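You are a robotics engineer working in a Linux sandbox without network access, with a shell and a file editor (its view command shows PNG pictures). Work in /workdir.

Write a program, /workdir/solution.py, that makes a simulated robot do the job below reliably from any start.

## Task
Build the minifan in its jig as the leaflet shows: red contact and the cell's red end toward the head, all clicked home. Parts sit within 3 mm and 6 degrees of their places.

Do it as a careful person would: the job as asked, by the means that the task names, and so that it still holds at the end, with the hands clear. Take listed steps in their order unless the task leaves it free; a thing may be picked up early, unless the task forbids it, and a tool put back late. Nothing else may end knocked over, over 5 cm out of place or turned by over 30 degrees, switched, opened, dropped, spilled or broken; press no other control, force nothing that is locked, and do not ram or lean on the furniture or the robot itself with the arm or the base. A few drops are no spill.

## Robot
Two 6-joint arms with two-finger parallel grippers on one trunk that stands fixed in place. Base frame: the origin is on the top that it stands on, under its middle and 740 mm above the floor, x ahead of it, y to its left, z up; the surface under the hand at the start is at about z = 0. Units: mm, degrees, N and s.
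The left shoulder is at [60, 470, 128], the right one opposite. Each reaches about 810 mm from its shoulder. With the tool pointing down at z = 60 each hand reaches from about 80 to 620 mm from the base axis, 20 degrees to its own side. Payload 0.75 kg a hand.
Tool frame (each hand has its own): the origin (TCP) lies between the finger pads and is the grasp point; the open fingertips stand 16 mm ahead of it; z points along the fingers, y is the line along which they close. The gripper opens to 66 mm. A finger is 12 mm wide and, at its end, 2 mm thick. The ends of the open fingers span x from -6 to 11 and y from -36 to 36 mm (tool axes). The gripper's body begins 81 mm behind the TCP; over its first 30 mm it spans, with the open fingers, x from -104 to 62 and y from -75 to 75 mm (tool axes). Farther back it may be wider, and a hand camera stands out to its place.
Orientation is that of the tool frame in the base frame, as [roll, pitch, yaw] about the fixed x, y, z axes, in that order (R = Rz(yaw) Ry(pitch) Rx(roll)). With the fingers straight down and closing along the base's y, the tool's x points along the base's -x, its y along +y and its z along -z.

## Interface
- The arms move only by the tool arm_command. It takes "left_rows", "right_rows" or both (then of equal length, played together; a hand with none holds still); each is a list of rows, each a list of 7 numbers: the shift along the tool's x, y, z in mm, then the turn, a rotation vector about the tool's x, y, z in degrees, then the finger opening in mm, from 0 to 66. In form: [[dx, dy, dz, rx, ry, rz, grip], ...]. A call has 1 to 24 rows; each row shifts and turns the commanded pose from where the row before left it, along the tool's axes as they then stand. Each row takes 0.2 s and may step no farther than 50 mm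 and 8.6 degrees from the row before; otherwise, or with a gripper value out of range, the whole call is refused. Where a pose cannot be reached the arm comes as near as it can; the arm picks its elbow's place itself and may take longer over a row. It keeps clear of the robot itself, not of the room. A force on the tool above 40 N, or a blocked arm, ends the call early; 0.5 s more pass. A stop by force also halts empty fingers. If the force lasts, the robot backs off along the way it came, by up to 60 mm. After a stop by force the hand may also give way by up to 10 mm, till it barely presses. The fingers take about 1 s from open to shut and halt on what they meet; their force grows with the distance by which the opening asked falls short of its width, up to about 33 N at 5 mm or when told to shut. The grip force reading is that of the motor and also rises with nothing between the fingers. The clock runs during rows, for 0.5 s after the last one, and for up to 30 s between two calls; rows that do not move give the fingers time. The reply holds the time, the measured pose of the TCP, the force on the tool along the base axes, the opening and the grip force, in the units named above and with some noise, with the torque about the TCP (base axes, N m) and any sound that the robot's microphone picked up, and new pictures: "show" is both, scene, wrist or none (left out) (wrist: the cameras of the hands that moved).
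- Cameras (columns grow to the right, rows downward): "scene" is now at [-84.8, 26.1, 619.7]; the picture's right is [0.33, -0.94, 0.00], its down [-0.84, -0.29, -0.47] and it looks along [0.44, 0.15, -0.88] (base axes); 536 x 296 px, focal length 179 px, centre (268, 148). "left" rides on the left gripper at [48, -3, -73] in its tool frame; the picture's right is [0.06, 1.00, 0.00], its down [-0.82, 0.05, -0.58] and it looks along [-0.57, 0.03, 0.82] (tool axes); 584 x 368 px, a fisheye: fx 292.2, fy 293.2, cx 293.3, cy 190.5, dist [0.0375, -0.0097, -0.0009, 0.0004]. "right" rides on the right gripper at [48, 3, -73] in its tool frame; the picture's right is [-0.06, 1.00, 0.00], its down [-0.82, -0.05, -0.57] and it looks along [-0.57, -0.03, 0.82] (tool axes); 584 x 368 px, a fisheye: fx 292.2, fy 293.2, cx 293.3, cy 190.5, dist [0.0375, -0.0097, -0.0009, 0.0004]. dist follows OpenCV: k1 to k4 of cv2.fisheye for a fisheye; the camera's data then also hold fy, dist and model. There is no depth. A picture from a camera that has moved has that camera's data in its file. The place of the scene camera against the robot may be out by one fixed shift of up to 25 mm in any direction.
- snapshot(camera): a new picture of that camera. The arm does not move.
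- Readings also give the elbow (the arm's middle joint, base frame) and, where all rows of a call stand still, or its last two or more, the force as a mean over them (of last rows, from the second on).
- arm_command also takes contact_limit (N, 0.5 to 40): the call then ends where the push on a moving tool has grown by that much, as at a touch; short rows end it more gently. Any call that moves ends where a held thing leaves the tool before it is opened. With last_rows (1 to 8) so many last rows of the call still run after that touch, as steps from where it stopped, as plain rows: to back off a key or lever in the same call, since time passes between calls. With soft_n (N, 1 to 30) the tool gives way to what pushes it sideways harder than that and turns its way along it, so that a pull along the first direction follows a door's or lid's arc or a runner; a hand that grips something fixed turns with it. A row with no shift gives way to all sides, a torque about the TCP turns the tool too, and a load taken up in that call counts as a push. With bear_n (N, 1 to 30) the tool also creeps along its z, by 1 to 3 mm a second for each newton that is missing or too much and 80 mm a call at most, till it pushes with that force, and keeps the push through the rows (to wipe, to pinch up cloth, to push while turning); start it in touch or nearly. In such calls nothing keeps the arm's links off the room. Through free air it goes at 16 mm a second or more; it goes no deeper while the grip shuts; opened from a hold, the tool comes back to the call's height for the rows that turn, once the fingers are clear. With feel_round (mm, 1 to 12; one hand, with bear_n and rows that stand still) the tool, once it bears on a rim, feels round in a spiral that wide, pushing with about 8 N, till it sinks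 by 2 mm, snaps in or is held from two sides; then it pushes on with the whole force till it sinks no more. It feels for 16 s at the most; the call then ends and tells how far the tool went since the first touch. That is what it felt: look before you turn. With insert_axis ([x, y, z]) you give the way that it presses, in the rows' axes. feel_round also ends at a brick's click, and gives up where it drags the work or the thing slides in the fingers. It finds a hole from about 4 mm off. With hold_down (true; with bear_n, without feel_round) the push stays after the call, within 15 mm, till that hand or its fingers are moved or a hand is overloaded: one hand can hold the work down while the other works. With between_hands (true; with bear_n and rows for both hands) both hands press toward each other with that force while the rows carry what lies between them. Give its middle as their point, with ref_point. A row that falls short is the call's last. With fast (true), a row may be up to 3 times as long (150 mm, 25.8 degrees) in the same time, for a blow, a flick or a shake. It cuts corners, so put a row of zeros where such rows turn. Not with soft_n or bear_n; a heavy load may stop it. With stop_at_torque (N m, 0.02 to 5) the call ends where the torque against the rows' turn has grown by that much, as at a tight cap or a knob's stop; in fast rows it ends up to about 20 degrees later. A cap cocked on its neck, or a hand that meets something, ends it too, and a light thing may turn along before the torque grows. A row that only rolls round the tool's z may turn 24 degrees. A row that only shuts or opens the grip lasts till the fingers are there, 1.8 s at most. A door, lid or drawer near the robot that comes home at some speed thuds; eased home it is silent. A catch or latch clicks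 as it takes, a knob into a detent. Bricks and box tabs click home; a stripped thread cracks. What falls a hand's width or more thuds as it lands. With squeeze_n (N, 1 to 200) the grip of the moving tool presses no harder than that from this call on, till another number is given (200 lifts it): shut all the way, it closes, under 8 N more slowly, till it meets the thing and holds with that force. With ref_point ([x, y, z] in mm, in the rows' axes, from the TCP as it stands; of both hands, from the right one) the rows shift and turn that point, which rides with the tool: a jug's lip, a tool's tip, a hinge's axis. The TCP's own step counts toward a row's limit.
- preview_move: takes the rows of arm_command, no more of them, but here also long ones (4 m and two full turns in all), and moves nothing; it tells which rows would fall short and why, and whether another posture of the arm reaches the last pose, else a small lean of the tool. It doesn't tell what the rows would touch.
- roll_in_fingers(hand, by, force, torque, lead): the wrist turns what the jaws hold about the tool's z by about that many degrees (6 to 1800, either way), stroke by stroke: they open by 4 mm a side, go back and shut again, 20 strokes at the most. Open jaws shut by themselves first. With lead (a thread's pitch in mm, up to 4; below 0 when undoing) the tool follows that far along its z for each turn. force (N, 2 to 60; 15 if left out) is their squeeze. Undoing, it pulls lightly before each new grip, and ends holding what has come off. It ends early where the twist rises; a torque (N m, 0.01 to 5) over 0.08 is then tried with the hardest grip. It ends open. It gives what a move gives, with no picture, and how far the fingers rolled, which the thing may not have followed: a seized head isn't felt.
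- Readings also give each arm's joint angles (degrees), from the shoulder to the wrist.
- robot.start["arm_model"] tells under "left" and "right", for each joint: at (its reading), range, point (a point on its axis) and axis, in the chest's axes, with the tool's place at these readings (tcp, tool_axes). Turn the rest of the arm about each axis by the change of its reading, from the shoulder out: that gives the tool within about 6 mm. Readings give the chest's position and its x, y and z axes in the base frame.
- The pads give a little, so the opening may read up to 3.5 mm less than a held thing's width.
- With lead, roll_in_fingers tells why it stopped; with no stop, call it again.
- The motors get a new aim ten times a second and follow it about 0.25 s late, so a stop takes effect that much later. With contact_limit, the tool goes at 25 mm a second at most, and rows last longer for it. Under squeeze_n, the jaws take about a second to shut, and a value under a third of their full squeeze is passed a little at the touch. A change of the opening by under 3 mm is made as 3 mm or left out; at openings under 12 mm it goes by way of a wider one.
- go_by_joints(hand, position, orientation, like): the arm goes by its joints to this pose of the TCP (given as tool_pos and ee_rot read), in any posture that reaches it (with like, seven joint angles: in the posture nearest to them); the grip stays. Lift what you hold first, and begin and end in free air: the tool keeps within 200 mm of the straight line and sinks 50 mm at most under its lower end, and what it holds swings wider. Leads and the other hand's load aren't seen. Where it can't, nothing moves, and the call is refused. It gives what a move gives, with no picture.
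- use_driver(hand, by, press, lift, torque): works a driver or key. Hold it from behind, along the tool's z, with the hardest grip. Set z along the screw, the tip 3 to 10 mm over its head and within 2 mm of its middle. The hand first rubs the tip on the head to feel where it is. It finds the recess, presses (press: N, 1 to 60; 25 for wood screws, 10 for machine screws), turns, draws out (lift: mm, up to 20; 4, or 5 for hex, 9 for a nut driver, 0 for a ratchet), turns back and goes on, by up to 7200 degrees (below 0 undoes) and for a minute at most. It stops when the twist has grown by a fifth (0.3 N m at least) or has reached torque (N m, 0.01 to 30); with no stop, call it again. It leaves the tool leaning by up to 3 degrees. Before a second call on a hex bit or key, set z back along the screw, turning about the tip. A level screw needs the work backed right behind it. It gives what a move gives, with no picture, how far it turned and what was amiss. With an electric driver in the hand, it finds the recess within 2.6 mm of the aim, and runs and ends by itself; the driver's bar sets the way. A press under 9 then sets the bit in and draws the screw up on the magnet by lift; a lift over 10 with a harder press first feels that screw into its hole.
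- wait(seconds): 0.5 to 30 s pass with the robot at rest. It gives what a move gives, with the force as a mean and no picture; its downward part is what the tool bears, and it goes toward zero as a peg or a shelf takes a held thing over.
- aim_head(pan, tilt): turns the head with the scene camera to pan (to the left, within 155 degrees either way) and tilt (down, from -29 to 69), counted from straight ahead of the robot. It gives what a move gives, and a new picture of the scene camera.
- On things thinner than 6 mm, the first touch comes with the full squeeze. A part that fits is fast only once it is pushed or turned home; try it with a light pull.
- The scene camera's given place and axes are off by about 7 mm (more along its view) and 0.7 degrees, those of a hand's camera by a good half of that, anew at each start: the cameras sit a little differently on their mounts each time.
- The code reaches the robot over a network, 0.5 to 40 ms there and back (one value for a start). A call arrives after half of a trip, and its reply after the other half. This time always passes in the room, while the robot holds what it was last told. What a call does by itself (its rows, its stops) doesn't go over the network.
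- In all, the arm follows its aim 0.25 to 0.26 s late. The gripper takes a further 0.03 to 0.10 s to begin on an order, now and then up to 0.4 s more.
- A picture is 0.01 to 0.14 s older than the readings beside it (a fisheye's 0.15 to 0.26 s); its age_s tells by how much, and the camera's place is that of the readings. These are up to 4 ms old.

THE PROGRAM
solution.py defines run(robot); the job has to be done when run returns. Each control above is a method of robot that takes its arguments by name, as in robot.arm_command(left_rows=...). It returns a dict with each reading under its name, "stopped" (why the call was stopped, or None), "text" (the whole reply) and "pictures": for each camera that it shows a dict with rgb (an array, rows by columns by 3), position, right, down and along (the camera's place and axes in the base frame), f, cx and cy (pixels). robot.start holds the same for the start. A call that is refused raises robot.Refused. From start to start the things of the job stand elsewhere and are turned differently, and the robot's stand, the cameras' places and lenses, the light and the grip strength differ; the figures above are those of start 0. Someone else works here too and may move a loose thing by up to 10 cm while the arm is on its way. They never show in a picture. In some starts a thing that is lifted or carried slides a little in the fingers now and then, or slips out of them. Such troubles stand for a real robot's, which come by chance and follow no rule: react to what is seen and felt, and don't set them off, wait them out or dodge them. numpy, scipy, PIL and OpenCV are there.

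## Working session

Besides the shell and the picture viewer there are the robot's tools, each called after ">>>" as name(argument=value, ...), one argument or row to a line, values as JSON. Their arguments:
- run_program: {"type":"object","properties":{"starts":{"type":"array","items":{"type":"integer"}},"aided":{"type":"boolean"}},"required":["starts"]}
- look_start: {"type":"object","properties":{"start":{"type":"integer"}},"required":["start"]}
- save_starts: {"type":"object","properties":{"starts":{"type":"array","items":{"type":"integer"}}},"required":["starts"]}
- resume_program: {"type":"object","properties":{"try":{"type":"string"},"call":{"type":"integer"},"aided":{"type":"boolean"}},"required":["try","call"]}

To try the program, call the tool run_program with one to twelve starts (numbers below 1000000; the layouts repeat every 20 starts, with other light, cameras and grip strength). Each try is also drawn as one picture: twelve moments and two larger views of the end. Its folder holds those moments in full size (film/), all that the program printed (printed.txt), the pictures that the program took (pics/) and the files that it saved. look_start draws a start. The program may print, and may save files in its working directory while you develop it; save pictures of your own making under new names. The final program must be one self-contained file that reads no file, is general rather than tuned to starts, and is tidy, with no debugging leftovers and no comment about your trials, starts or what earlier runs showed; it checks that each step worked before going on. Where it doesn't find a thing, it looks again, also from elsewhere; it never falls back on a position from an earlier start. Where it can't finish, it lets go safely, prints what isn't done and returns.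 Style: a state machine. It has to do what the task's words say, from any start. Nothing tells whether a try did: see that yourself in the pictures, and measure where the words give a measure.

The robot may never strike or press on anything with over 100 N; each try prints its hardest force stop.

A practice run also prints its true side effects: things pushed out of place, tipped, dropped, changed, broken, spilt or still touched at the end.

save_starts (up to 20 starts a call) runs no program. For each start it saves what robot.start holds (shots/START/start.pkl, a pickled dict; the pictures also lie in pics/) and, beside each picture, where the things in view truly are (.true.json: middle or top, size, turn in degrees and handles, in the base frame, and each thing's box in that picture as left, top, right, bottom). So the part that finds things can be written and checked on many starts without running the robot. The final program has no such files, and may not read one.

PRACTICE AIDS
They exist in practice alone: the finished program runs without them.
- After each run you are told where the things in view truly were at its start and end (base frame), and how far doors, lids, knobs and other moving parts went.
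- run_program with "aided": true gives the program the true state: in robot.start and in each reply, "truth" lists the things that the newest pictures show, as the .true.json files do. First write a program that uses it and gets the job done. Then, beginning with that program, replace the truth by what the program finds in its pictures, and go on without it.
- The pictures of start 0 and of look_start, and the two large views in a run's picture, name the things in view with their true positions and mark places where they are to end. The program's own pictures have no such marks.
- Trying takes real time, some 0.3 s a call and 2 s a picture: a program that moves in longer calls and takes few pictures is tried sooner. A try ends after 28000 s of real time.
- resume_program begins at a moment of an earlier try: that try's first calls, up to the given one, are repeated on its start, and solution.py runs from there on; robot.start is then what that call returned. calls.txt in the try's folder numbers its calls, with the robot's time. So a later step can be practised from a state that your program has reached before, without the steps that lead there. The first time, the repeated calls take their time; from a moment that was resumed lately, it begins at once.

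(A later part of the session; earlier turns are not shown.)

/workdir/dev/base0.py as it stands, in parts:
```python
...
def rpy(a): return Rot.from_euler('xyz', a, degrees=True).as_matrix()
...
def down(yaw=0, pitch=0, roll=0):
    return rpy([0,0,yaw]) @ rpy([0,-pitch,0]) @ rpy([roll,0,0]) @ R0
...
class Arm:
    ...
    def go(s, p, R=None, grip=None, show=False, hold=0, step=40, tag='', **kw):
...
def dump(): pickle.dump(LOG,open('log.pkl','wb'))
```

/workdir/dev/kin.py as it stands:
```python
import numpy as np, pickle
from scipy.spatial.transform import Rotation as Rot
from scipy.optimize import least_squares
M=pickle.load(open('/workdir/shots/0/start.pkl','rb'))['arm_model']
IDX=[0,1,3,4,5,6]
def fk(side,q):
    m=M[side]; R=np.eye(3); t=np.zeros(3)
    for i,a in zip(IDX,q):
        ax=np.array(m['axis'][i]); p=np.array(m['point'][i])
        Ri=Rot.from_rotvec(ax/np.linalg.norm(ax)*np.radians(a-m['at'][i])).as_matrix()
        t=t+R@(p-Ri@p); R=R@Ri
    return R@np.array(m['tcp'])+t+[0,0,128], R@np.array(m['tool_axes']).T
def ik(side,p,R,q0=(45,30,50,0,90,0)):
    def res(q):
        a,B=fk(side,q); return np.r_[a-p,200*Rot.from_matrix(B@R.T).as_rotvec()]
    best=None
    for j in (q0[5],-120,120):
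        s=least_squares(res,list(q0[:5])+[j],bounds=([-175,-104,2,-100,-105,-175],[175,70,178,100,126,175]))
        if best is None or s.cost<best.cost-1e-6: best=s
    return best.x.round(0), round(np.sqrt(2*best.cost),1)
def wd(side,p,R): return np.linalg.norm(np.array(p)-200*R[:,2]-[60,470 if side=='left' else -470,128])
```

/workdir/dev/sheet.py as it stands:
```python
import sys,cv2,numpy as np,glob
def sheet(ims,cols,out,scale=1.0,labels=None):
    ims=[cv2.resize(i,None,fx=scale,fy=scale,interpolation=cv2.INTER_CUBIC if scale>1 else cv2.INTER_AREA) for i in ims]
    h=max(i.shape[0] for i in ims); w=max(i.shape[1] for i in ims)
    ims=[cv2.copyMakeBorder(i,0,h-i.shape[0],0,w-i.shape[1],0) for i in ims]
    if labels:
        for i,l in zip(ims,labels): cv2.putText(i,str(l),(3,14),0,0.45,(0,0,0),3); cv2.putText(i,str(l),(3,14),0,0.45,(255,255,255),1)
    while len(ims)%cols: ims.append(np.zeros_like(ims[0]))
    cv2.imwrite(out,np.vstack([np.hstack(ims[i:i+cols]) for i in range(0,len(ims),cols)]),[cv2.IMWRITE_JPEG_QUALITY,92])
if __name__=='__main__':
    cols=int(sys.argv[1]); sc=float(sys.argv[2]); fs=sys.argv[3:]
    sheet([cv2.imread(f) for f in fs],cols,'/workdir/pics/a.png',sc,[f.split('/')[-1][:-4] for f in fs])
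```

>>> run_program(
  starts=[9],
)

```text
start 9: the program ran to its end; ended at 69 s after 79 calls; force stops 0; side effects: none; picture: runs/006_start9/film.png
truly, at the start (base frame, mm): small motor middle [360.0, 195.0, 34.0], turned -90.0 degrees; circuit board middle [275.0, 195.0, 29.0], turned -90.0 degrees; red contact plate middle [330.0, -50.0, 30.0], turned -90.0 degrees; black contact plate middle [330.0, -130.0, 30.0], turned -90.0 degrees; battery cell middle [445.0, -230.0, 30.0], turned -90.0 degrees; strap eye middle [310.0, -220.0, 28.0], turned -90.0 degrees; motor clamp middle [350.0, 275.0, 29.0], turned -90.0 degrees; fan rotor middle [463.0, 228.0, 29.0], turned -90.0 degrees; fan grille middle [453.0, 365.0, 40.0], turned -90.0 degrees; grille centre cap middle [335.0, 360.0, 27.0], turned -90.0 degrees; push button middle [270.0, 275.0, 27.0], turned -90.0 degrees; switch cover middle [470.0, -45.0, 31.0], turned -90.0 degrees; battery lid middle [447.0, -137.0, 31.0], turned -90.0 degrees; minifan shell middle [384.0, 75.0, 29.0], turned -90.0 degrees; minifan jig board middle [375.0, 75.0, 14.0], turned -90.0 degrees; minifan leaflet middle [640.0, 75.0, 133.0], turned -90.0 degrees
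truly, at the end (base frame, mm): small motor middle [360.0, 195.0, 34.0], turned -90.0 degrees; circuit board middle [275.0, 195.0, 29.0], turned -90.0 degrees; red contact plate middle [330.0, -50.0, 30.0], turned -90.0 degrees; black contact plate middle [330.0, -130.0, 30.0], turned -90.0 degrees; battery cell middle [445.0, -230.0, 30.0], turned -90.0 degrees; strap eye middle [310.0, -220.0, 28.0], turned -90.0 degrees; motor clamp middle [350.0, 275.0, 29.0], turned -90.0 degrees; fan rotor middle [463.0, 228.0, 29.0], turned -90.0 degrees; fan grille middle [453.0, 365.0, 40.0], turned -90.0 degrees; grille centre cap middle [335.0, 360.0, 27.0], turned -90.0 degrees; push button middle [270.0, 275.0, 27.0], turned -90.0 degrees; switch cover middle [470.0, -45.0, 31.0], turned -90.0 degrees; battery lid middle [447.0, -137.0, 31.0], turned -90.0 degrees; minifan shell middle [384.0, 75.0, 29.0], turned -90.0 degrees; minifan jig board middle [375.0, 75.0, 14.0], turned -90.0 degrees; minifan leaflet middle [640.0, 75.0, 133.0], turned -90.0 degrees
0.0 None
ax2 left t 53.3 cmd [447.  75.  99.] err [ -3.9   3.4 -19.2] [ 2.2  1.5 -0.3] f [ 0.8 -1.1 -3.7] gap 66.0 0.0 None
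ax2 left t 54.0 cmd [447.  75. 102.] err [ -3.6   3.3 -19.7] [ 2.2  1.5 -0.2] f [ 0.7 -0.3 -3. ] gap 66.0 0.0 None
ax2 left t 54.8 cmd [447.  75. 105.] err [ -3.6   3.  -20. ] [ 2.2  1.5 -0.3] f [ 0.4 -1.1 -3.6] gap 66.0 0.0 None
ax2 left t 55.5 cmd [447.  75. 108.] err [ -2.9   2.3 -18.5] [ 2.1  1.5 -0.3] f [ 0.6 -0.7 -3.2] gap 66.0 0.1 None
ax2 left t 56.3 cmd [447.  75. 105.] err [ -2.7   1.8 -15.3] [ 1.9  1.3 -0.3] f [ 6.5 -7.8 -0.5] gap 66.0 0.1 None
ax2 left t 57.0 cmd [447.  75. 102.] err [ -2.7   1.5 -14. ] [ 1.8  1.3 -0.5] f [ 5.3 -6.4  0.4] gap 66.0 0.2 None
ax2 left t 57.8 cmd [447.  75.  99.] err [ -2.5   1.1 -11.8] [ 1.6  1.2 -0.4] f [ 5.  -5.2  1.1] gap 66.0 0.1 None
ax2 left t 58.5 cmd [447.  75.  96.] err [-2.5  0.9 -9.9] [ 1.4  1.1 -0.4] f [ 2.7 -4.9  0.2] gap 66.0 0.1 None
ax2 left t 59.2 cmd [447.  75.  93.] err [-2.4  0.5 -7.9] [ 1.2  1.  -0.4] f [ 3.  -4.7  0.8] gap 66.0 0.0 None
ax2 left t 60.0 cmd [447.  75.  90.] err [-2.6  0.7 -7. ] [ 1.1  0.9 -0.4] f [ 2.4 -4.4  0.8] gap 66.0 0.1 None
ax2 left t 60.7 cmd [447.  75.  87.] err [-2.3  0.4 -5.2] [ 0.9  0.8 -0.4] f [ 2.2 -4.   1.8] gap 66.0 0.0 None
ax2 left t 61.5 cmd [447.  75.  84.] err [-2.3  0.5 -3.5] [ 0.8  0.7 -0.2] f [ 1.9 -2.8  1.6] gap 66.0 0.0 None
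ax2 left t 62.2 cmd [447.  75.  81.] err [-2.   0.4 -1.6] [ 0.7  0.6 -0.3] f [ 2.1 -1.8  1.3] gap 66.0 0.1 None
ax2 left t 63.0 cmd [447.  75.  78.] err [-1.5 -0.5  1.6] [ 0.5  0.4 -0.3] f [ 0.8 -0.9  3.4] gap 66.0 0.1 None
ax2 left t 63.7 cmd [447.  75.  75.] err [-1.1 -0.8  1.9] [ 0.4  0.3 -0.5] f [ 0.6 -1.1  1.6] gap 66.0 0.0 None
ax2 left t 64.5 cmd [447.  75.  72.] err [-1.5 -0.4  1.2] [ 0.5  0.3 -0.4] f [ 0.6 -0.4  2.3] gap 66.0 0.0 None
ax2 left t 65.2 cmd [447.  75.  75.] err [-1.7  0.1 -2.3] [ 0.6  0.4 -0.4] f [-2.5  3.8 -0.6] gap 66.0 0.0 None
ax2 left t 66.0 cmd [447.  75.  78.] err [-2.3  0.9 -5.4] [ 0.9  0.6 -0.4] f [-2.3  2.9 -0.6] gap 66.0 0.1 None
ax2 left t 66.7 cmd [447.  75.  81.] err [-2.3  1.6 -7.1] [ 1.1  0.7 -0.3] f [-1.8  3.2 -1.1] gap 66.0 0.0 None
ax2 left t 67.5 cmd [447.  75.  84.] err [-2.5  2.1 -9.6] [ 1.3  0.8 -0.3] f [-2.5  3.5 -0.5] gap 66.0 0.1 None
ax2 left t 68.2 cmd [447.  75.  87.] err [ -2.8   2.6 -12.4] [ 1.5  1.  -0.3] f [-1.9  2.8 -1.8] gap 66.0 0.0 None
ax2 left t 68.9 cmd [447.  75.  90.] err [ -2.7   2.5 -13. ] [ 1.5  1.  -0.3] f [-2.1  2.6 -1.8] gap 66.0 0.1 None
```

```bash
cd /workdir/dev; cat >> kin.py <<'EOF'
def ikx(side,p,R,q0):
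    def res(q):
        a,B=fk(side,q); return np.r_[a-p,200*Rot.from_matrix(B@R.T).as_rotvec()]
    return least_squares(res,q0).x
def jac(side,q):
    p,R=fk(side,q); J=np.zeros((6,6))
    for i in range(6):
        d=np.zeros(6); d[i]=.01; a,B=fk(side,q+d); J[:,i]=np.r_[(a-p)/1000,Rot.from_matrix(B@R.T).as_rotvec()]/np.radians(.01)
    return J
EOF
cat > plot.py <<'EOF'
import numpy as np, cv2
COL=[(200,0,0),(0,0,220),(0,150,0),(150,0,150),(0,140,200),(90,90,90)]
def panel(series,title='',w=400,h=220,dots=True):
    im=np.full((h,w,3),255,np.uint8)
    xs=np.concatenate([np.asarray(s[0],float) for s in series]); ys=np.concatenate([np.asarray(s[1],float) for s in series])
    x0,x1,y0,y1=xs.min(),xs.max()+1e-9,ys.min(),ys.max()+1e-9
    for k,(x,y) in enumerate(series):
        P=np.c_[40+(np.asarray(x)-x0)/(x1-x0)*(w-50),h-20-(np.asarray(y)-y0)/(y1-y0)*(h-40)].round().astype(np.int32)
        cv2.polylines(im,[P],False,COL[k%6],1,cv2.LINE_AA)
        if dots:
            for p in P: cv2.circle(im,tuple(map(int,p)),2,COL[k%6],-1)
    for t,p in [(title,(60,12)),('%.1f'%y1,(0,24)),('%.1f'%y0,(0,h-20)),('%.1f'%x0,(30,h-4)),('%.1f'%x1,(w-50,h-4))]: cv2.putText(im,t,p,0,0.4,(0,0,0),1)
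    return im
EOF
python3 -c "
from kin import *; from base0 import *; from plot import *; from sheet import sheet
np.set_printoptions(linewidth=200,suppress=True,precision=2)
L=pickle.load(open('../runs/006_start9/log.pkl','rb'))[3:]
QM=[];QC=[];Q=[];T=[]
for tag,side,cp,cR,r in L:
    q=np.array(r[side+'_joint angles'])[IDX]
    qm=ikx(side,r[side+'_tool_pos'],rpy(r[side+'_ee_rot']),q); qc=ikx(side,cp,cR,q)
    T.append(jac(side,qm).T@np.r_[r[side+'_force'],r[side+'_moment']])
    QM.append(qm);QC.append(qc);Q.append(q)
    if tag=='wait' or len(Q)==1: print(np.array(r['left_tool_pos'])-cp,q,qm,qc)
QM,QC,Q,T=map(np.array,(QM,QC,Q,T)); t=np.arange(len(Q))
sheet([panel([(t,QC[:,j]),(t,QM[:,j]),(t,Q[:,j])],'j%d cmd/ik/read'%j,520) for j in range(6)]+[panel([(t,T[:,j])],'tau%d'%j,520,220) for j in range(6)],3,'../pics/a.png')
"

```

```text
[-3.2  2.5 -3.2] [  51.2   33.7   69.7  -16.9   66.  -123.9] [  51.17   33.63   69.74  -16.87   65.98 -123.92] [  51.1    33.47   69.59  -17.11   65.04 -123.29]
[-3.   2.2 -3. ] [  51.2   33.7   69.6  -16.9   66.  -123.9] [  51.2    33.66   69.68  -16.96   65.97 -123.86] [  51.1    33.47   69.59  -17.11   65.04 -123.29]
[-2.8  2.  -3. ] [  51.2   33.7   69.6  -16.9   65.9 -123.9] [  51.17   33.66   69.67  -16.9    65.88 -123.92] [  51.1    33.47   69.59  -17.11   65.04 -123.29]
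[-2.5  1.8 -2.8] [  51.2   33.7   69.5  -16.9   65.9 -123.9] [  51.16   33.73   69.52  -16.88   65.96 -123.96] [  51.1    33.47   69.59  -17.11   65.04 -123.29]
```

View /workdir/pics/a.png

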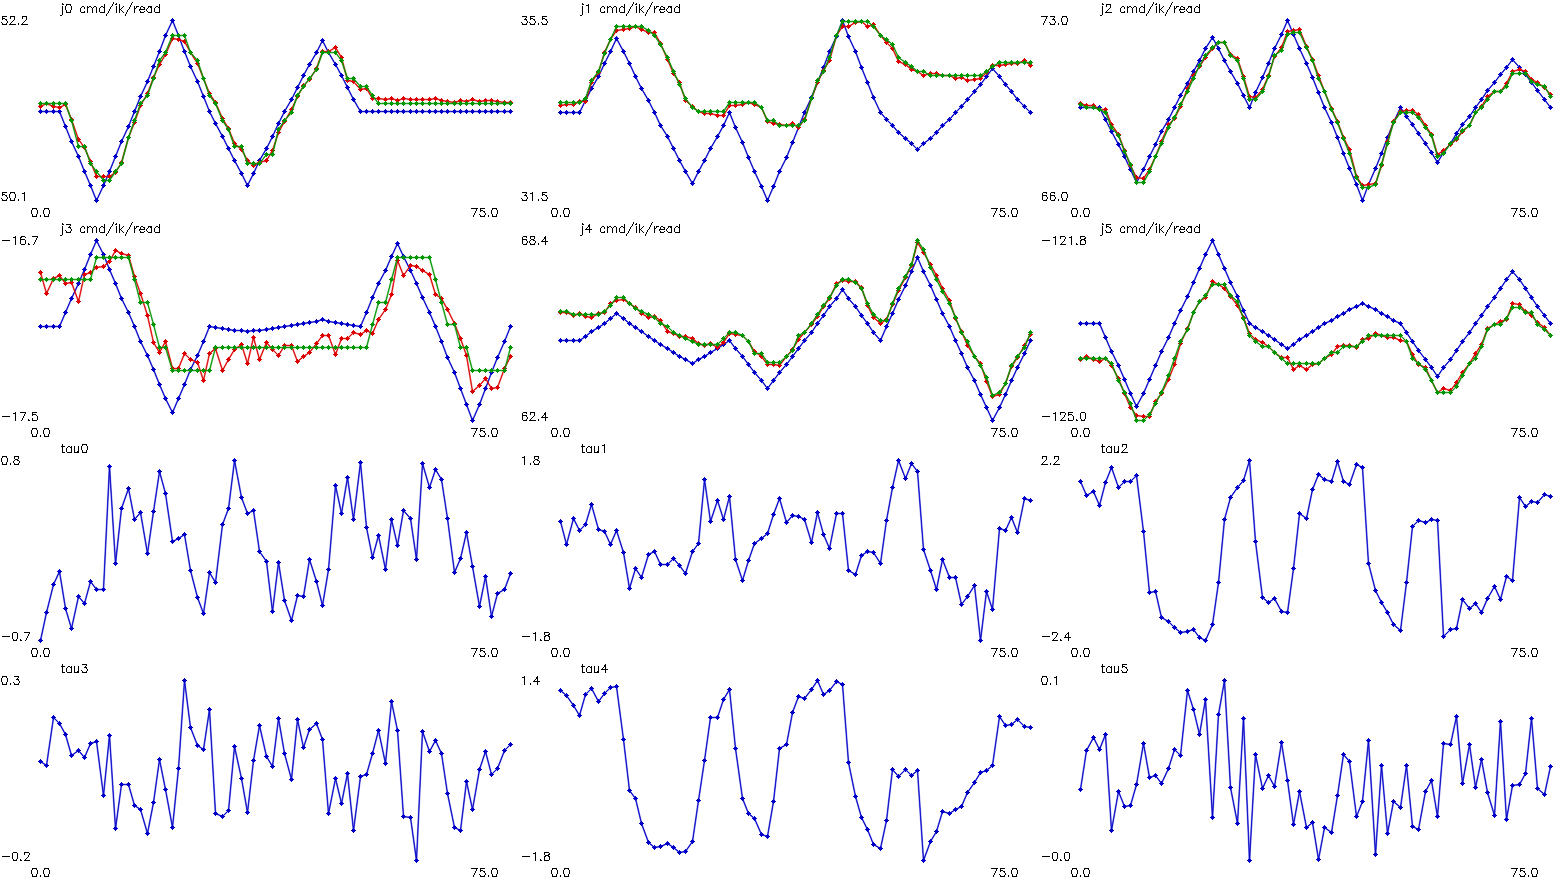

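```bash
cd /workdir; cat dev/base0.py > solution.py; cat >> solution.py <<'EOF'
def flip(lean,az=0): return rpy([0,0,az])@down(0,lean)@rpy([0,0,180])
def run(robot):
    L=Arm(robot,'left'); A=Arm(robot,'right')
    A.go([250,-330,200])
    L.go([350,250,200],down(-90)); L.go([350,200,200],down(-179))
    P=np.array([410,160,70.])
    L.go(P,flip(20),grip=0,hold=6,show=True)
    for i in range(30):
        r=L.go(L.cp-[0,0,4],tag='press',hold=2)
        if L.f[2]>26 or np.linalg.norm(L.f)>30: break
    L.go(L.cp,show=True,tag='p')
    while L.cp[2]<70: L.go(L.cp+[0,0,8],tag='up',hold=2)
    L.go([410,160,42],hold=2,tag='x')
    for n in (8,15,25):
        r=robot.arm_command(left_rows=[[0]*7]*10,bear_n=n); print(r['text'])
    dump()
EOF
```

```text
(no output)
```

>>> run_program(
  starts=[9],
)

```text
start 9: the program ran to its end; ended at 44 s after 30 calls; force stops 0; side effects: pfan board is still touched; picture: runs/007_start9/film.png
truly, at the start (base frame, mm): small motor middle [360.0, 195.0, 34.0], turned -90.0 degrees; circuit board middle [275.0, 195.0, 29.0], turned -90.0 degrees; red contact plate middle [330.0, -50.0, 30.0], turned -90.0 degrees; black contact plate middle [330.0, -130.0, 30.0], turned -90.0 degrees; battery cell middle [445.0, -230.0, 30.0], turned -90.0 degrees; strap eye middle [310.0, -220.0, 28.0], turned -90.0 degrees; motor clamp middle [350.0, 275.0, 29.0], turned -90.0 degrees; fan rotor middle [463.0, 228.0, 29.0], turned -90.0 degrees; fan grille middle [453.0, 365.0, 40.0], turned -90.0 degrees; grille centre cap middle [335.0, 360.0, 27.0], turned -90.0 degrees; push button middle [270.0, 275.0, 27.0], turned -90.0 degrees; switch cover middle [470.0, -45.0, 31.0], turned -90.0 degrees; battery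 lid middle [447.0, -137.0, 31.0], turned -90.0 degrees; minifan shell middle [384.0, 75.0, 29.0], turned -90.0 degrees; minifan jig board middle [375.0, 75.0, 14.0], turned -90.0 degrees; minifan leaflet middle [640.0, 75.0, 133.0], turned -90.0 degrees
truly, at the end (base frame, mm): small motor middle [360.0, 195.0, 34.0], turned -90.0 degrees; circuit board middle [275.0, 195.0, 29.0], turned -90.0 degrees; red contact plate middle [330.0, -50.0, 30.0], turned -90.0 degrees; black contact plate middle [330.0, -130.0, 30.0], turned -90.0 degrees; battery cell middle [445.0, -230.0, 30.0], turned -90.0 degrees; strap eye middle [310.0, -220.0, 28.0], turned -90.0 degrees; motor clamp middle [350.0, 275.0, 29.0], turned -90.0 degrees; fan rotor middle [463.0, 228.0, 29.0], turned -90.0 degrees; fan grille middle [453.0, 365.0, 40.0], turned -90.0 degrees; grille centre cap middle [335.0, 360.0, 27.0], turned -90.0 degrees; switch cover middle [470.0, -45.0, 31.0], turned -90.0 degrees; battery lid middle [447.0, -137.0, 31.0], turned -90.0 degrees; minifan shell middle [384.0, 75.0, 29.0], turned -90.0 degrees; minifan jig board middle [375.0, 75.0, 14.0], turned -90.0 degrees; minifan leaflet middle [640.0, 75.0, 133.0], turned -90.0 degrees; folded yellow t-shirt middle [315.0, -472.0, 31.0], turned -89.0 degrees
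.9]
left_ee_rot: [179.5, -20.7, -0.2]
left_force: [-4.1, 1.7, 9.3]
left_mean force: [-3.27, 2.18, 7.72]
left_moment: [0.01, 0.02, 0.01]
left_finger_gap: 0.0
left_gripper_force: 23.3
left_joint angles: [47.4, 22.0, 0.0, 100.3, -21.1, 44.9, -119.6]
left_elbow: [173.8, 347.1, 384.1]
right_tool_pos: [246.8, -329.8, 198.7]
right_ee_rot: [-179.9, -0.5, -179.7]
right_force: [0.2, 1.2, 1.0]
right_mean force: [0.71, 0.49, -0.06]
right_moment: [-0.02, 0.0, -0.04]
right_finger_gap: 66.0
right_gripper_force: 0.0
right_joint angles: [36.6, -23.2, 0.0, 118.7, 0.3, 85.0, 36.3]
right_elbow: [8.8, -507.9, 426.8]
left joints allow a turn about the tool's z of: [50.0, -290.0]
chest position: [0.1, -0.1, 128.0]
chest axes: [[1.0, 0.0, 0.0001], [0.0, 1.0, 0.0], [-0.0001, 0.0, 1.0]]
head pan, tilt: [12.2, 47.7]
t: 41.6
left_tool_pos: [417.0, 156.9, 36.8]
left_ee_rot: [179.3, -21.0, -0.3]
left_force: [-6.7, 4.8, 15.4]
left_mean force: [-6.59, 4.8, 14.97]
left_moment: [0.08, 0.1, 0.0]
left_finger_gap: 0.0
left_gripper_force: 23.8
left_joint angles: [47.4, 22.1, 0.0, 100.2, -21.4, 44.5, -119.5]
left_elbow: [174.0, 346.0, 383.9]
right_tool_pos: [246.8, -329.8, 198.8]
right_ee_rot: [-179.9, -0.5, -179.7]
right_force: [0.4, -0.3, 0.1]
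right_mean force: [0.48, 0.54, 0.07]
right_moment: [-0.01, 0.0, -0.01]
right_finger_gap: 66.0
right_gripper_force: 0.1
right_joint angles: [36.6, -23.2, 0.0, 118.7, 0.3, 85.0, 36.3]
right_elbow: [8.8, -507.9, 426.8]
left joints allow a turn about the tool's z of: [50.0, -290.0]
chest position: [0.1, -0.1, 128.0]
chest axes: [[1.0, 0.0, 0.0002], [0.0, 1.0, 0.0001], [-0.0002, -0.0001, 1.0]]
head pan, tilt: [12.2, 47.7]
t: 44.2
left_tool_pos: [423.0, 152.8, 36.7]
left_ee_rot: [178.3, -22.1, -0.3]
left_force: [-11.0, 8.1, 26.2]
left_mean force: [-10.06, 7.51, 22.94]
left_moment: [0.16, 0.14, 0.09]
left_finger_gap: 0.0
left_gripper_force: 23.9
left_joint angles: [47.2, 22.6, 0.0, 99.8, -22.0, 43.0, -119.2]
left_elbow: [176.2, 345.1, 382.0]
right_tool_pos: [246.8, -329.9, 198.8]
right_ee_rot: [-180.0, -0.5, -179.7]
right_force: [1.6, 0.2, 1.0]
right_mean force: [0.66, 0.54, -0.19]
right_moment: [-0.02, 0.02, -0.01]
right_finger_gap: 66.0
right_gripper_force: 0.1
right_joint angles: [36.6, -23.2, 0.0, 118.7, 0.3, 85.0, 36.3]
right_elbow: [8.8, -507.9, 426.8]
left joints allow a turn about the tool's z of: [50.0, -290.0]
chest position: [0.1, -0.1, 128.0]
chest axes: [[1.0, 0.0, 0.0003], [0.0, 1.0, 0.0001], [-0.0003, -0.0001, 1.0]]
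head pan, tilt: [12.2, 47.7]
```

```bash
cd /workdir; grep -v -e '^right_' -e '^chest' -e '^head' -e elbow -e finger -e gripper_f $(ls -d runs/*|tail -1)/printed.txt | cut -c1-150
```

```text
 right t 2.1 cmd [ 250. -330.  200.] err [-2.5  1.1 -0.5] [ 0.4  0.  -0. ] f [2.5 1.9 0.9] gap 66.0 0.1 None
 left t 5.1 cmd [350. 250. 200.] err [1.  0.  4.3] [-0.4 -0.6  0.3] f [0.3 0.  3.4] gap 66.0 0.1 None
 left t 8.1 cmd [350. 200. 200.] err [-0.2  1.3  1. ] [0.1 0.1 0.5] f [-4.3  2.8 -1.8] gap 66.0 0.0 None
 left t 10.6 cmd [410. 160.  70.] err [2.9 0.  4.7] [-0.3 -0.2  0.2] f [ 1.5 -0.4  1.5] gap 0.0 23.5 None
press left t 11.8 cmd [410. 160.  66.] err [ 3.  -0.2  4.5] [-0.3 -0.3  0.2] f [0.8 0.3 1.8] gap 0.0 23.7 None
press left t 12.9 cmd [410. 160.  62.] err [ 2.8 -0.2  4.5] [-0.3 -0.3  0.2] f [ 1.1 -0.4  2.7] gap 0.0 23.1 None
press left t 14.0 cmd [410. 160.  58.] err [ 3.  -0.2  3.9] [-0.4 -0.3  0.2] f [-0.1 -0.7  0.8] gap 0.0 23.4 None
press left t 15.2 cmd [410. 160.  54.] err [ 2.2 -0.7  4.1] [-0.3 -0.3  0.2] f [ 0.9 -1.2  2. ] gap 0.0 23.9 None
press left t 16.3 cmd [410. 160.  50.] err [ 2.5 -1.2  3.1] [-0.3 -0.3  0.1] f [-0.2 -0.3  1.8] gap 0.0 23.1 None
press left t 17.5 cmd [410. 160.  46.] err [ 2.2 -0.9  3.3] [-0.3 -0.3  0.2] f [ 1.5 -0.1  1.6] gap 0.0 23.4 None
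press left t 18.6 cmd [410. 160.  42.] err [ 2.5 -1.3  3.5] [-0.3 -0.3  0.1] f [ 0.8 -0.2  2.3] gap 0.0 23.3 None
press left t 19.8 cmd [410. 160.  38.] err [ 2.6 -1.1  3.5] [-0.3 -0.3  0.2] f [ 0.  -0.5  1.7] gap 0.0 23.6 None
press left t 20.9 cmd [410. 160.  34.] err [ 2.6 -1.7  3.5] [-0.3 -0.3  0.1] f [0.2 0.3 1.7] gap 0.0 23.6 None
press left t 22.1 cmd [410. 160.  30.] err [ 3.7 -2.4  6.7] [-0.5 -0.7  0. ] f [-0.5  0.6  7.6] gap 0.0 24.0 None
press left t 23.2 cmd [410. 160.  26.] err [ 4.7 -3.5 10.7] [-0.7 -1.  -0.1] f [-3.2  2.6 14. ] gap 0.0 23.5 None
press left t 24.4 cmd [410. 160.  22.] err [ 5.9 -4.4 14.7] [-1.  -1.5 -0.2] f [-4.5  3.2 17.5] gap 0.0 23.4 None
press left t 25.5 cmd [410. 160.  18.] err [ 7.1 -5.4 18.7] [-1.3 -1.8 -0.3] f [-5.2  4.4 22.6] gap 0.0 23.6 None
press left t 26.6 cmd [410. 160.  14.] err [ 7.6 -5.8 22.5] [-1.5 -2.1 -0.3] f [-6.1  3.6 26.8] gap 0.0 23.9 None
p left t 27.4 cmd [410. 160.  14.] err [ 7.6 -5.8 22.5] [-1.5 -2.2 -0.3] f [-6.3  4.9 27. ] gap 0.0 24.1 None
up left t 28.5 cmd [410. 160.  22.] err [ 7.6 -5.8 14.6] [-1.5 -2.2 -0.3] f [ 1.3 -0.8 13. ] gap 0.0 23.0 None
up left t 29.7 cmd [410. 160.  30.] err [ 5.8 -4.9  6.7] [-1.  -1.5 -0.3] f [ 2.5 -2.2  6.8] gap 0.0 23.6 None
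up left t 30.8 cmd [410. 160.  38.] err [ 2.7 -2.1 -1.3] [-0.2 -0.5 -0.2] f [ 1.8 -1.6  2.7] gap 0.0 23.3 None
up left t 32.0 cmd [410. 160.  46.] err [-0.9  1.4 -9.1] [ 0.8  0.6 -0. ] f [ 1.2 -1.  -3.3] gap 0.0 23.6 None
up left t 33.1 cmd [410. 160.  54.] err [ -1.4   2.  -10.5] [ 1.   0.8 -0. ] f [ 0.7  0.1 -3.4] gap 0.0 23.7 None
up left t 34.3 cmd [410. 160.  62.] err [ -0.8   2.1 -12.4] [ 1.   0.8 -0.1] f [ 0.5 -0.1 -2.6] gap 0.0 23.6 None
up left t 35.4 cmd [410. 160.  70.] err [ -1.1   2.6 -11.4] [ 1.   0.8 -0. ] f [ 0.2 -0.2 -3.2] gap 0.0 23.7 None
x left t 36.6 cmd [410. 160.  42.] err [ 1.6 -1.2  2.4] [-0.3 -0.2 -0. ] f [-0.1 -0.2  3. ] gap 0.0 23.5 None
t: 39.1
left_tool_pos: [415.9, 158.0, 36.9]
left_ee_rot: [179.5, -20.7, -0.2]
left_force: [-4.1, 1.7, 9.3]
left_mean force: [-3.27, 2.18, 7.72]
left_moment: [0.01, 0.02, 0.01]
left_joint angles: [47.4, 22.0, 0.0, 100.3, -21.1, 44.9, -119.6]
left joints allow a turn about the tool's z of: [50.0, -290.0]
t: 41.6
left_tool_pos: [417.0, 156.9, 36.8]
left_ee_rot: [179.3, -21.0, -0.3]
left_force: [-6.7, 4.8, 15.4]
left_mean force: [-6.59, 4.8, 14.97]
left_moment: [0.08, 0.1, 0.0]
left_joint angles: [47.4, 22.1, 0.0, 100.2, -21.4, 44.5, -119.5]
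left joints allow a turn about the tool's z of: [50.0, -290.0]
t: 44.2
left_tool_pos: [423.0, 152.8, 36.7]
left_ee_rot: [178.3, -22.1, -0.3]
left_force: [-11.0, 8.1, 26.2]
left_mean force: [-10.06, 7.51, 22.94]
left_moment: [0.16, 0.14, 0.09]
left_joint angles: [47.2, 22.6, 0.0, 99.8, -22.0, 43.0, -119.2]
left joints allow a turn about the tool's z of: [50.0, -290.0]
```

```bash
cd /workdir/dev; python3 -c "
from kin import *; from base0 import *
np.set_printoptions(linewidth=200,suppress=True,precision=2)
L=pickle.load(open('../runs/007_start9/log.pkl','rb'))[11:23]
for tag,side,cp,cR,r in L:
    q=np.array(r[side+'_joint angles'])[IDX]
    qm=ikx(side,r[side+'_tool_pos'],rpy(r[side+'_ee_rot']),q); qc=ikx(side,cp,cR,q)
    F=r.get(side+'_mean force',r[side+'_force'])
    print(tag,qm,qm-qc,jac(side,qm).T@np.r_[F,0,0,0],r[side+'_moment'])
"

```

```text
press [  47.61   21.32  100.26  -20.66   46.15 -119.38] [-0.12 -0.09 -0.56  0.02  0.25 -0.01] [-0.05 -0.99 -0.89 -0.13 -0.23  0.  ] [0.04, 0.07, 0.06]
press [  47.66   21.77  100.41  -20.86   45.57 -119.14] [-0.08 -0.04 -0.65  0.05  0.27 -0.1 ] [ 0.13 -1.   -0.84 -0.08 -0.21  0.  ] [0.07, 0.08, 0.03]
press [  47.68   21.88  100.53  -21.3    45.   -118.76] [-0.06 -0.34 -0.76 -0.16  0.3  -0.04] [ 0.11 -3.27 -1.49 -0.2   0.12  0.  ] [0.11, 0.15, 0.06]
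press [  47.7    21.95  100.49  -21.53   44.62 -118.66] [-0.04 -0.68 -1.02 -0.16  0.51 -0.27] [ 0.23 -5.9  -2.67 -0.35  0.21  0.  ] [0.13, 0.12, 0.09]
press [  47.71   21.93  100.67  -21.98   43.92 -118.2 ] [-0.03 -1.13 -1.04 -0.37  0.39 -0.14] [ 0.27 -8.22 -3.85 -0.52  0.19  0.  ] [0.16, 0.14, 0.11]
press [  47.69   21.99  100.66  -22.17   43.45 -118.08] [-0.05 -1.5  -1.25 -0.31  0.52 -0.36] [ 0.2  -9.81 -4.4  -0.62  0.34  0.  ] [0.16, 0.1, 0.06]
press [  47.72   21.98  100.81  -22.51   43.05 -117.68] [-0.02 -1.94 -1.29 -0.4   0.69 -0.31] [  0.4  -11.51  -5.28  -0.7    0.3    0.  ] [0.19, 0.13, 0.05]
p [  47.75   21.96  100.88  -22.67   42.97 -117.52] [ 0.01 -1.97 -1.22 -0.56  0.61 -0.15] [  0.56 -11.91  -5.43  -0.69   0.31   0.  ] [0.21, 0.14, 0.06]
up [  47.75   21.95  100.87  -22.67   42.99 -117.53] [ 0.01 -1.11 -0.84 -1.05 -0.54  0.53] [-0.09 -6.98 -4.6  -0.68 -0.62  0.  ] [0.0, -0.12, 0.0]
up [  47.76   21.96  100.62  -21.95   43.92 -118.28] [ 0.02 -0.26 -0.67 -0.82 -0.79  0.44] [ 0.15 -3.92 -3.62 -0.45 -0.99  0.  ] [-0.12, -0.18, -0.1]
up [  47.75   21.86  100.5   -21.18   45.33 -119.07] [ 0.01  0.45 -0.32 -0.5  -0.57  0.3 ] [ 0.1  -1.62 -1.67 -0.19 -0.52  0.  ] [-0.09, -0.12, -0.07]
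up [  47.73   21.68  100.46  -20.41   46.88 -119.87] [-0.01  1.06  0.14 -0.15 -0.23  0.11] [ 0.12  0.75 -0.1   0.04 -0.32  0.  ] [-0.09, -0.09, -0.08]
```

```bash
cd /workdir
mkdir -p src; cat > src/a_geom.py <<'EOF'
import cv2
import numpy as np
from scipy.spatial import ConvexHull
from scipy.spatial.transform import Rotation


# ---------------------------------------------------------------- poses

def pose(xyz=(0, 0, 0), rpy=(0, 0, 0)):
    T = np.eye(4)
    T[:3, :3] = Rotation.from_euler("xyz", rpy, degrees=True).as_matrix()
    T[:3, 3] = xyz
    return T


def inv(T):
    S = np.eye(4)
    S[:3, :3] = T[:3, :3].T
    S[:3, 3] = -T[:3, :3].T @ T[:3, 3]
    return S


def twist(v):
    """The pose of a shift v[:3] (mm) and a rotation vector v[3:] (degrees)."""
    T = np.eye(4)
    T[:3, :3] = Rotation.from_rotvec(v[3:], degrees=True).as_matrix()
    T[:3, 3] = v[:3]
    return T


def untwist(T):
    return np.r_[T[:3, 3], Rotation.from_matrix(T[:3, :3]).as_rotvec(degrees=True)]


def apply(T, points):
    return np.asarray(points, float) @ T[:3, :3].T + T[:3, 3]


def yaw_of(T):
    return float(np.degrees(np.arctan2(T[1, 0] - T[0, 1], T[0, 0] + T[1, 1])))


def tilt_of(T):
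    return float(np.degrees(np.arccos(np.clip(T[2, 2], -1, 1))))


def wrap(angle, period=360.0):
    return (angle + period / 2) % period - period / 2


def norm(v):
    return float(np.linalg.norm(v))


# ---------------------------------------------------------------- solids

class Solid:
    """A convex solid (cut by planes and maybe a cylinder about its z) with round bores."""

    def __init__(self, paint, normals, offsets, outline, radius=None, bores=(), at=None):
        self.paint = list(PAINTS).index(paint)
        self.normals = np.asarray(normals, float)
        self.offsets = np.asarray(offsets, float)
        self.outline = np.asarray(outline, float)
        self.radius = radius
        self.bores = bores
        self.at = np.eye(4) if at is None else at


def hull(paint, points, bores=(), at=None):
    points = np.asarray(points, float)
    planes = np.unique(ConvexHull(points).equations.round(5), axis=0)
    first, second = np.triu_indices(len(points), 1)
    shares = np.linspace(0, 1, 2 + int(np.ptp(points, axis=0).max() / 25))[:, None, None]
    outline = (points[first] * shares + points[second] * (1 - shares)).reshape(-1, 3)
    return Solid(paint, planes[:, :3], -planes[:, 3], np.unique(outline, axis=0), None, bores, at)


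def box(paint, xs, ys, zs, bores=(), at=None):
    return hull(paint, [(x, y, z) for x in xs for y in ys for z in zs], bores, at)


def disc(paint, radius, zs, bore=0, at=None):
    turn = np.radians(np.arange(0, 360, 20))
    outline = [(1.02 * radius * np.cos(a), 1.02 * radius * np.sin(a), z) for a in turn for z in zs]
    bores = [(0, 0, bore)] if bore else ()
    return Solid(paint, [(0, 0, -1), (0, 0, 1)], [-zs[0], zs[1]], outline, radius, bores, at)


def cylinder_hits(eye, rays, radius):
    """Inverse distances at which rays enter and leave a cylinder about z (0 where they miss)."""
    a = float(eye[0] ** 2 + eye[1] ** 2 - radius ** 2) or 1e-6
    b = float(eye[0]) * rays[0] + float(eye[1]) * rays[1]
    square = b * b - a * (rays[0] ** 2 + rays[1] ** 2)
    root = np.sqrt(np.maximum(square, 0))
    leave = (-b - root) / a
    if a < 0:
        return np.full_like(b, 1e3), leave
    return np.where(square > 0, (root - b) / a, 0), leave


def cast(solid, eye, rays):
    """Inverse distance and surface normal where rays (3 x n) from eye meet the solid."""
    gaps = solid.offsets - solid.normals @ eye
    gaps[np.abs(gaps) < 1e-4] = 1e-4
    front = gaps < 0
    hits = (solid.normals / gaps[:, None]).astype(np.float32) @ rays
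    enter = np.full(rays.shape[1], 1e3, np.float32)
    face = np.zeros(rays.shape[1], np.int8)
    for k in np.flatnonzero(front):
        later = hits[k] < enter
        np.copyto(enter, hits[k], where=later)
        face[later] = k
    leave = hits[~front].max(axis=0, initial=1e-6)
    if solid.radius:
        wall, back = cylinder_hits(eye, rays, solid.radius)
        face[wall < enter] = -1
        enter, leave = np.minimum(enter, wall), np.maximum(leave, back)
    for k, (x, y, radius) in enumerate(solid.bores):
        wall, back = cylinder_hits(eye - (x, y, 0), rays, radius)
        inside = (wall > enter) & (back < enter)
        enter = np.where(inside, back, enter)
        face[inside] = -2 - k
    enter[(enter <= leave) | (enter > 1)] = 0
    return enter, face


# ---------------------------------------------------------------- camera

class Lens:
    """The fisheye of a hand camera, for pictures shrunk by a whole factor."""

    def __init__(self, picture, shrink=1):
        self.shrink = shrink
        self.height, self.width = (n // shrink for n in picture["rgb"].shape[:2])
        self.focal = np.array([picture["f"], picture["fy"]]) / shrink
        self.centre = (np.array([picture["cx"], picture["cy"]]) + 0.5) / shrink - 0.5
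        self.series = np.r_[np.asarray(picture["dist"])[::-1], 1.0]
        grid = np.stack(np.meshgrid(np.arange(self.width), np.arange(self.height)), -1)
        self.rays = np.moveaxis(self.ray(grid), -1, 0).astype(np.float32).copy()
        self.usable = self.rays[2] > np.cos(np.radians(58))

    def ray(self, pixels):
        xy = (pixels - self.centre) / self.focal
        bent = np.maximum(np.linalg.norm(xy, axis=-1, keepdims=True), 1e-9)
        angle = bent
        for _ in range(6):
            angle = bent / np.polyval(self.series, angle ** 2)
        return np.concatenate([xy * np.sin(angle) / bent, np.cos(angle)], -1)

    def project(self, points):
        across = np.maximum(np.hypot(points[..., :1], points[..., 1:2]), 1e-9)
        angle = np.arctan2(across, points[..., 2:])
        bent = angle * np.polyval(self.series, np.minimum(angle, 1.5) ** 2)
        return points[..., :2] * (bent / across) * self.focal + self.centre


class Drawing:
    """What a lens would see of bodies, each given as (solids, pose in the camera's frame)."""

    def __init__(self, lens, bodies, up):
        shape = (lens.height, lens.width)
        self.near = np.zeros(shape, np.float32)
        self.body = np.full(shape, -1, np.int16)
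        self.paint = np.zeros(shape, np.int16)
        self.light = np.zeros(shape, np.float32)
        for index, (solids, T) in enumerate(bodies):
            for solid in solids:
                self.add(lens, solid, T @ solid.at, index, up)

    def add(self, lens, solid, T, index, up):
        outline = apply(T, solid.outline)
        outline = outline[outline[:, 2] > 0]
        if not len(outline):
            return
        pixels = lens.project(outline)
        x0, y0 = np.maximum(pixels.min(0) - 2, 0).astype(int)
        x1, y1 = np.minimum(pixels.max(0) + 4, (lens.width, lens.height)).astype(int)
        if x1 <= x0 or y1 <= y0:
            return
        area = np.s_[y0:y1, x0:x1]
        rays = T[:3, :3].T.astype(np.float32) @ lens.rays[:, y0:y1, x0:x1].reshape(3, -1)
        near, face = cast(solid, inv(T)[:3, 3], rays)
        near, face = near.reshape(y1 - y0, -1), face.reshape(y1 - y0, -1)
        shown = near > self.near[area]
        facing = np.maximum(solid.normals @ T[:3, :3].T @ up, 0)
        light = np.r_[facing, np.zeros(len(solid.bores) + 1)].astype(np.float32)[face]
        if solid.radius and abs(T[:3, 2] @ up) < 0.7:
            spots = inv(T)[:2, 3:] + rays[:2] / np.maximum(near.ravel(), 1e-6)
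            rounded = np.clip((up @ T[:3, :2]) @ spots / solid.radius, 0, 1).reshape(near.shape)
            light = np.where(face == -1, rounded, light)
        np.copyto(self.near[area], near, where=shown)
        np.copyto(self.body[area], index, where=shown)
        np.copyto(self.paint[area], solid.paint, where=shown)
        np.copyto(self.light[area], light, where=shown, casting="unsafe")
EOF
cat > dev/data.py <<'EOF'
import pickle,numpy as np
def campose(p):
    T=np.eye(4); R=np.c_[p['right'],p['down'],p['along']]; u,_,v=np.linalg.svd(R); T[:3,:3]=u@v; T[:3,3]=p['position']; return T
def survey(run='005_start9'):
    L=pickle.load(open(f'/workdir/runs/{run}/log.pkl','rb'))
    return {i:(l[0],l[1],l[4]) for i,l in enumerate(L) if l[4].get('pictures')}
EOF
cd dev; python3 -c "
import cv2,numpy as np,pickle
from sheet import sheet
from data import *
S=survey()
L=pickle.load(open('../runs/007_start9/log.pkl','rb'))
a=L[3][4]['pictures']['left']['rgb']; b=S[45][2]['pictures']['left']['rgb']
g=lambda x:(255*(x[:,:,::-1]/255.)**0.45).astype(np.uint8)
sheet([g(b)[100:,:300],g(a)[100:,140:440]],2,'../pics/a.png',2.6)
"

```

```text
(no output)
```

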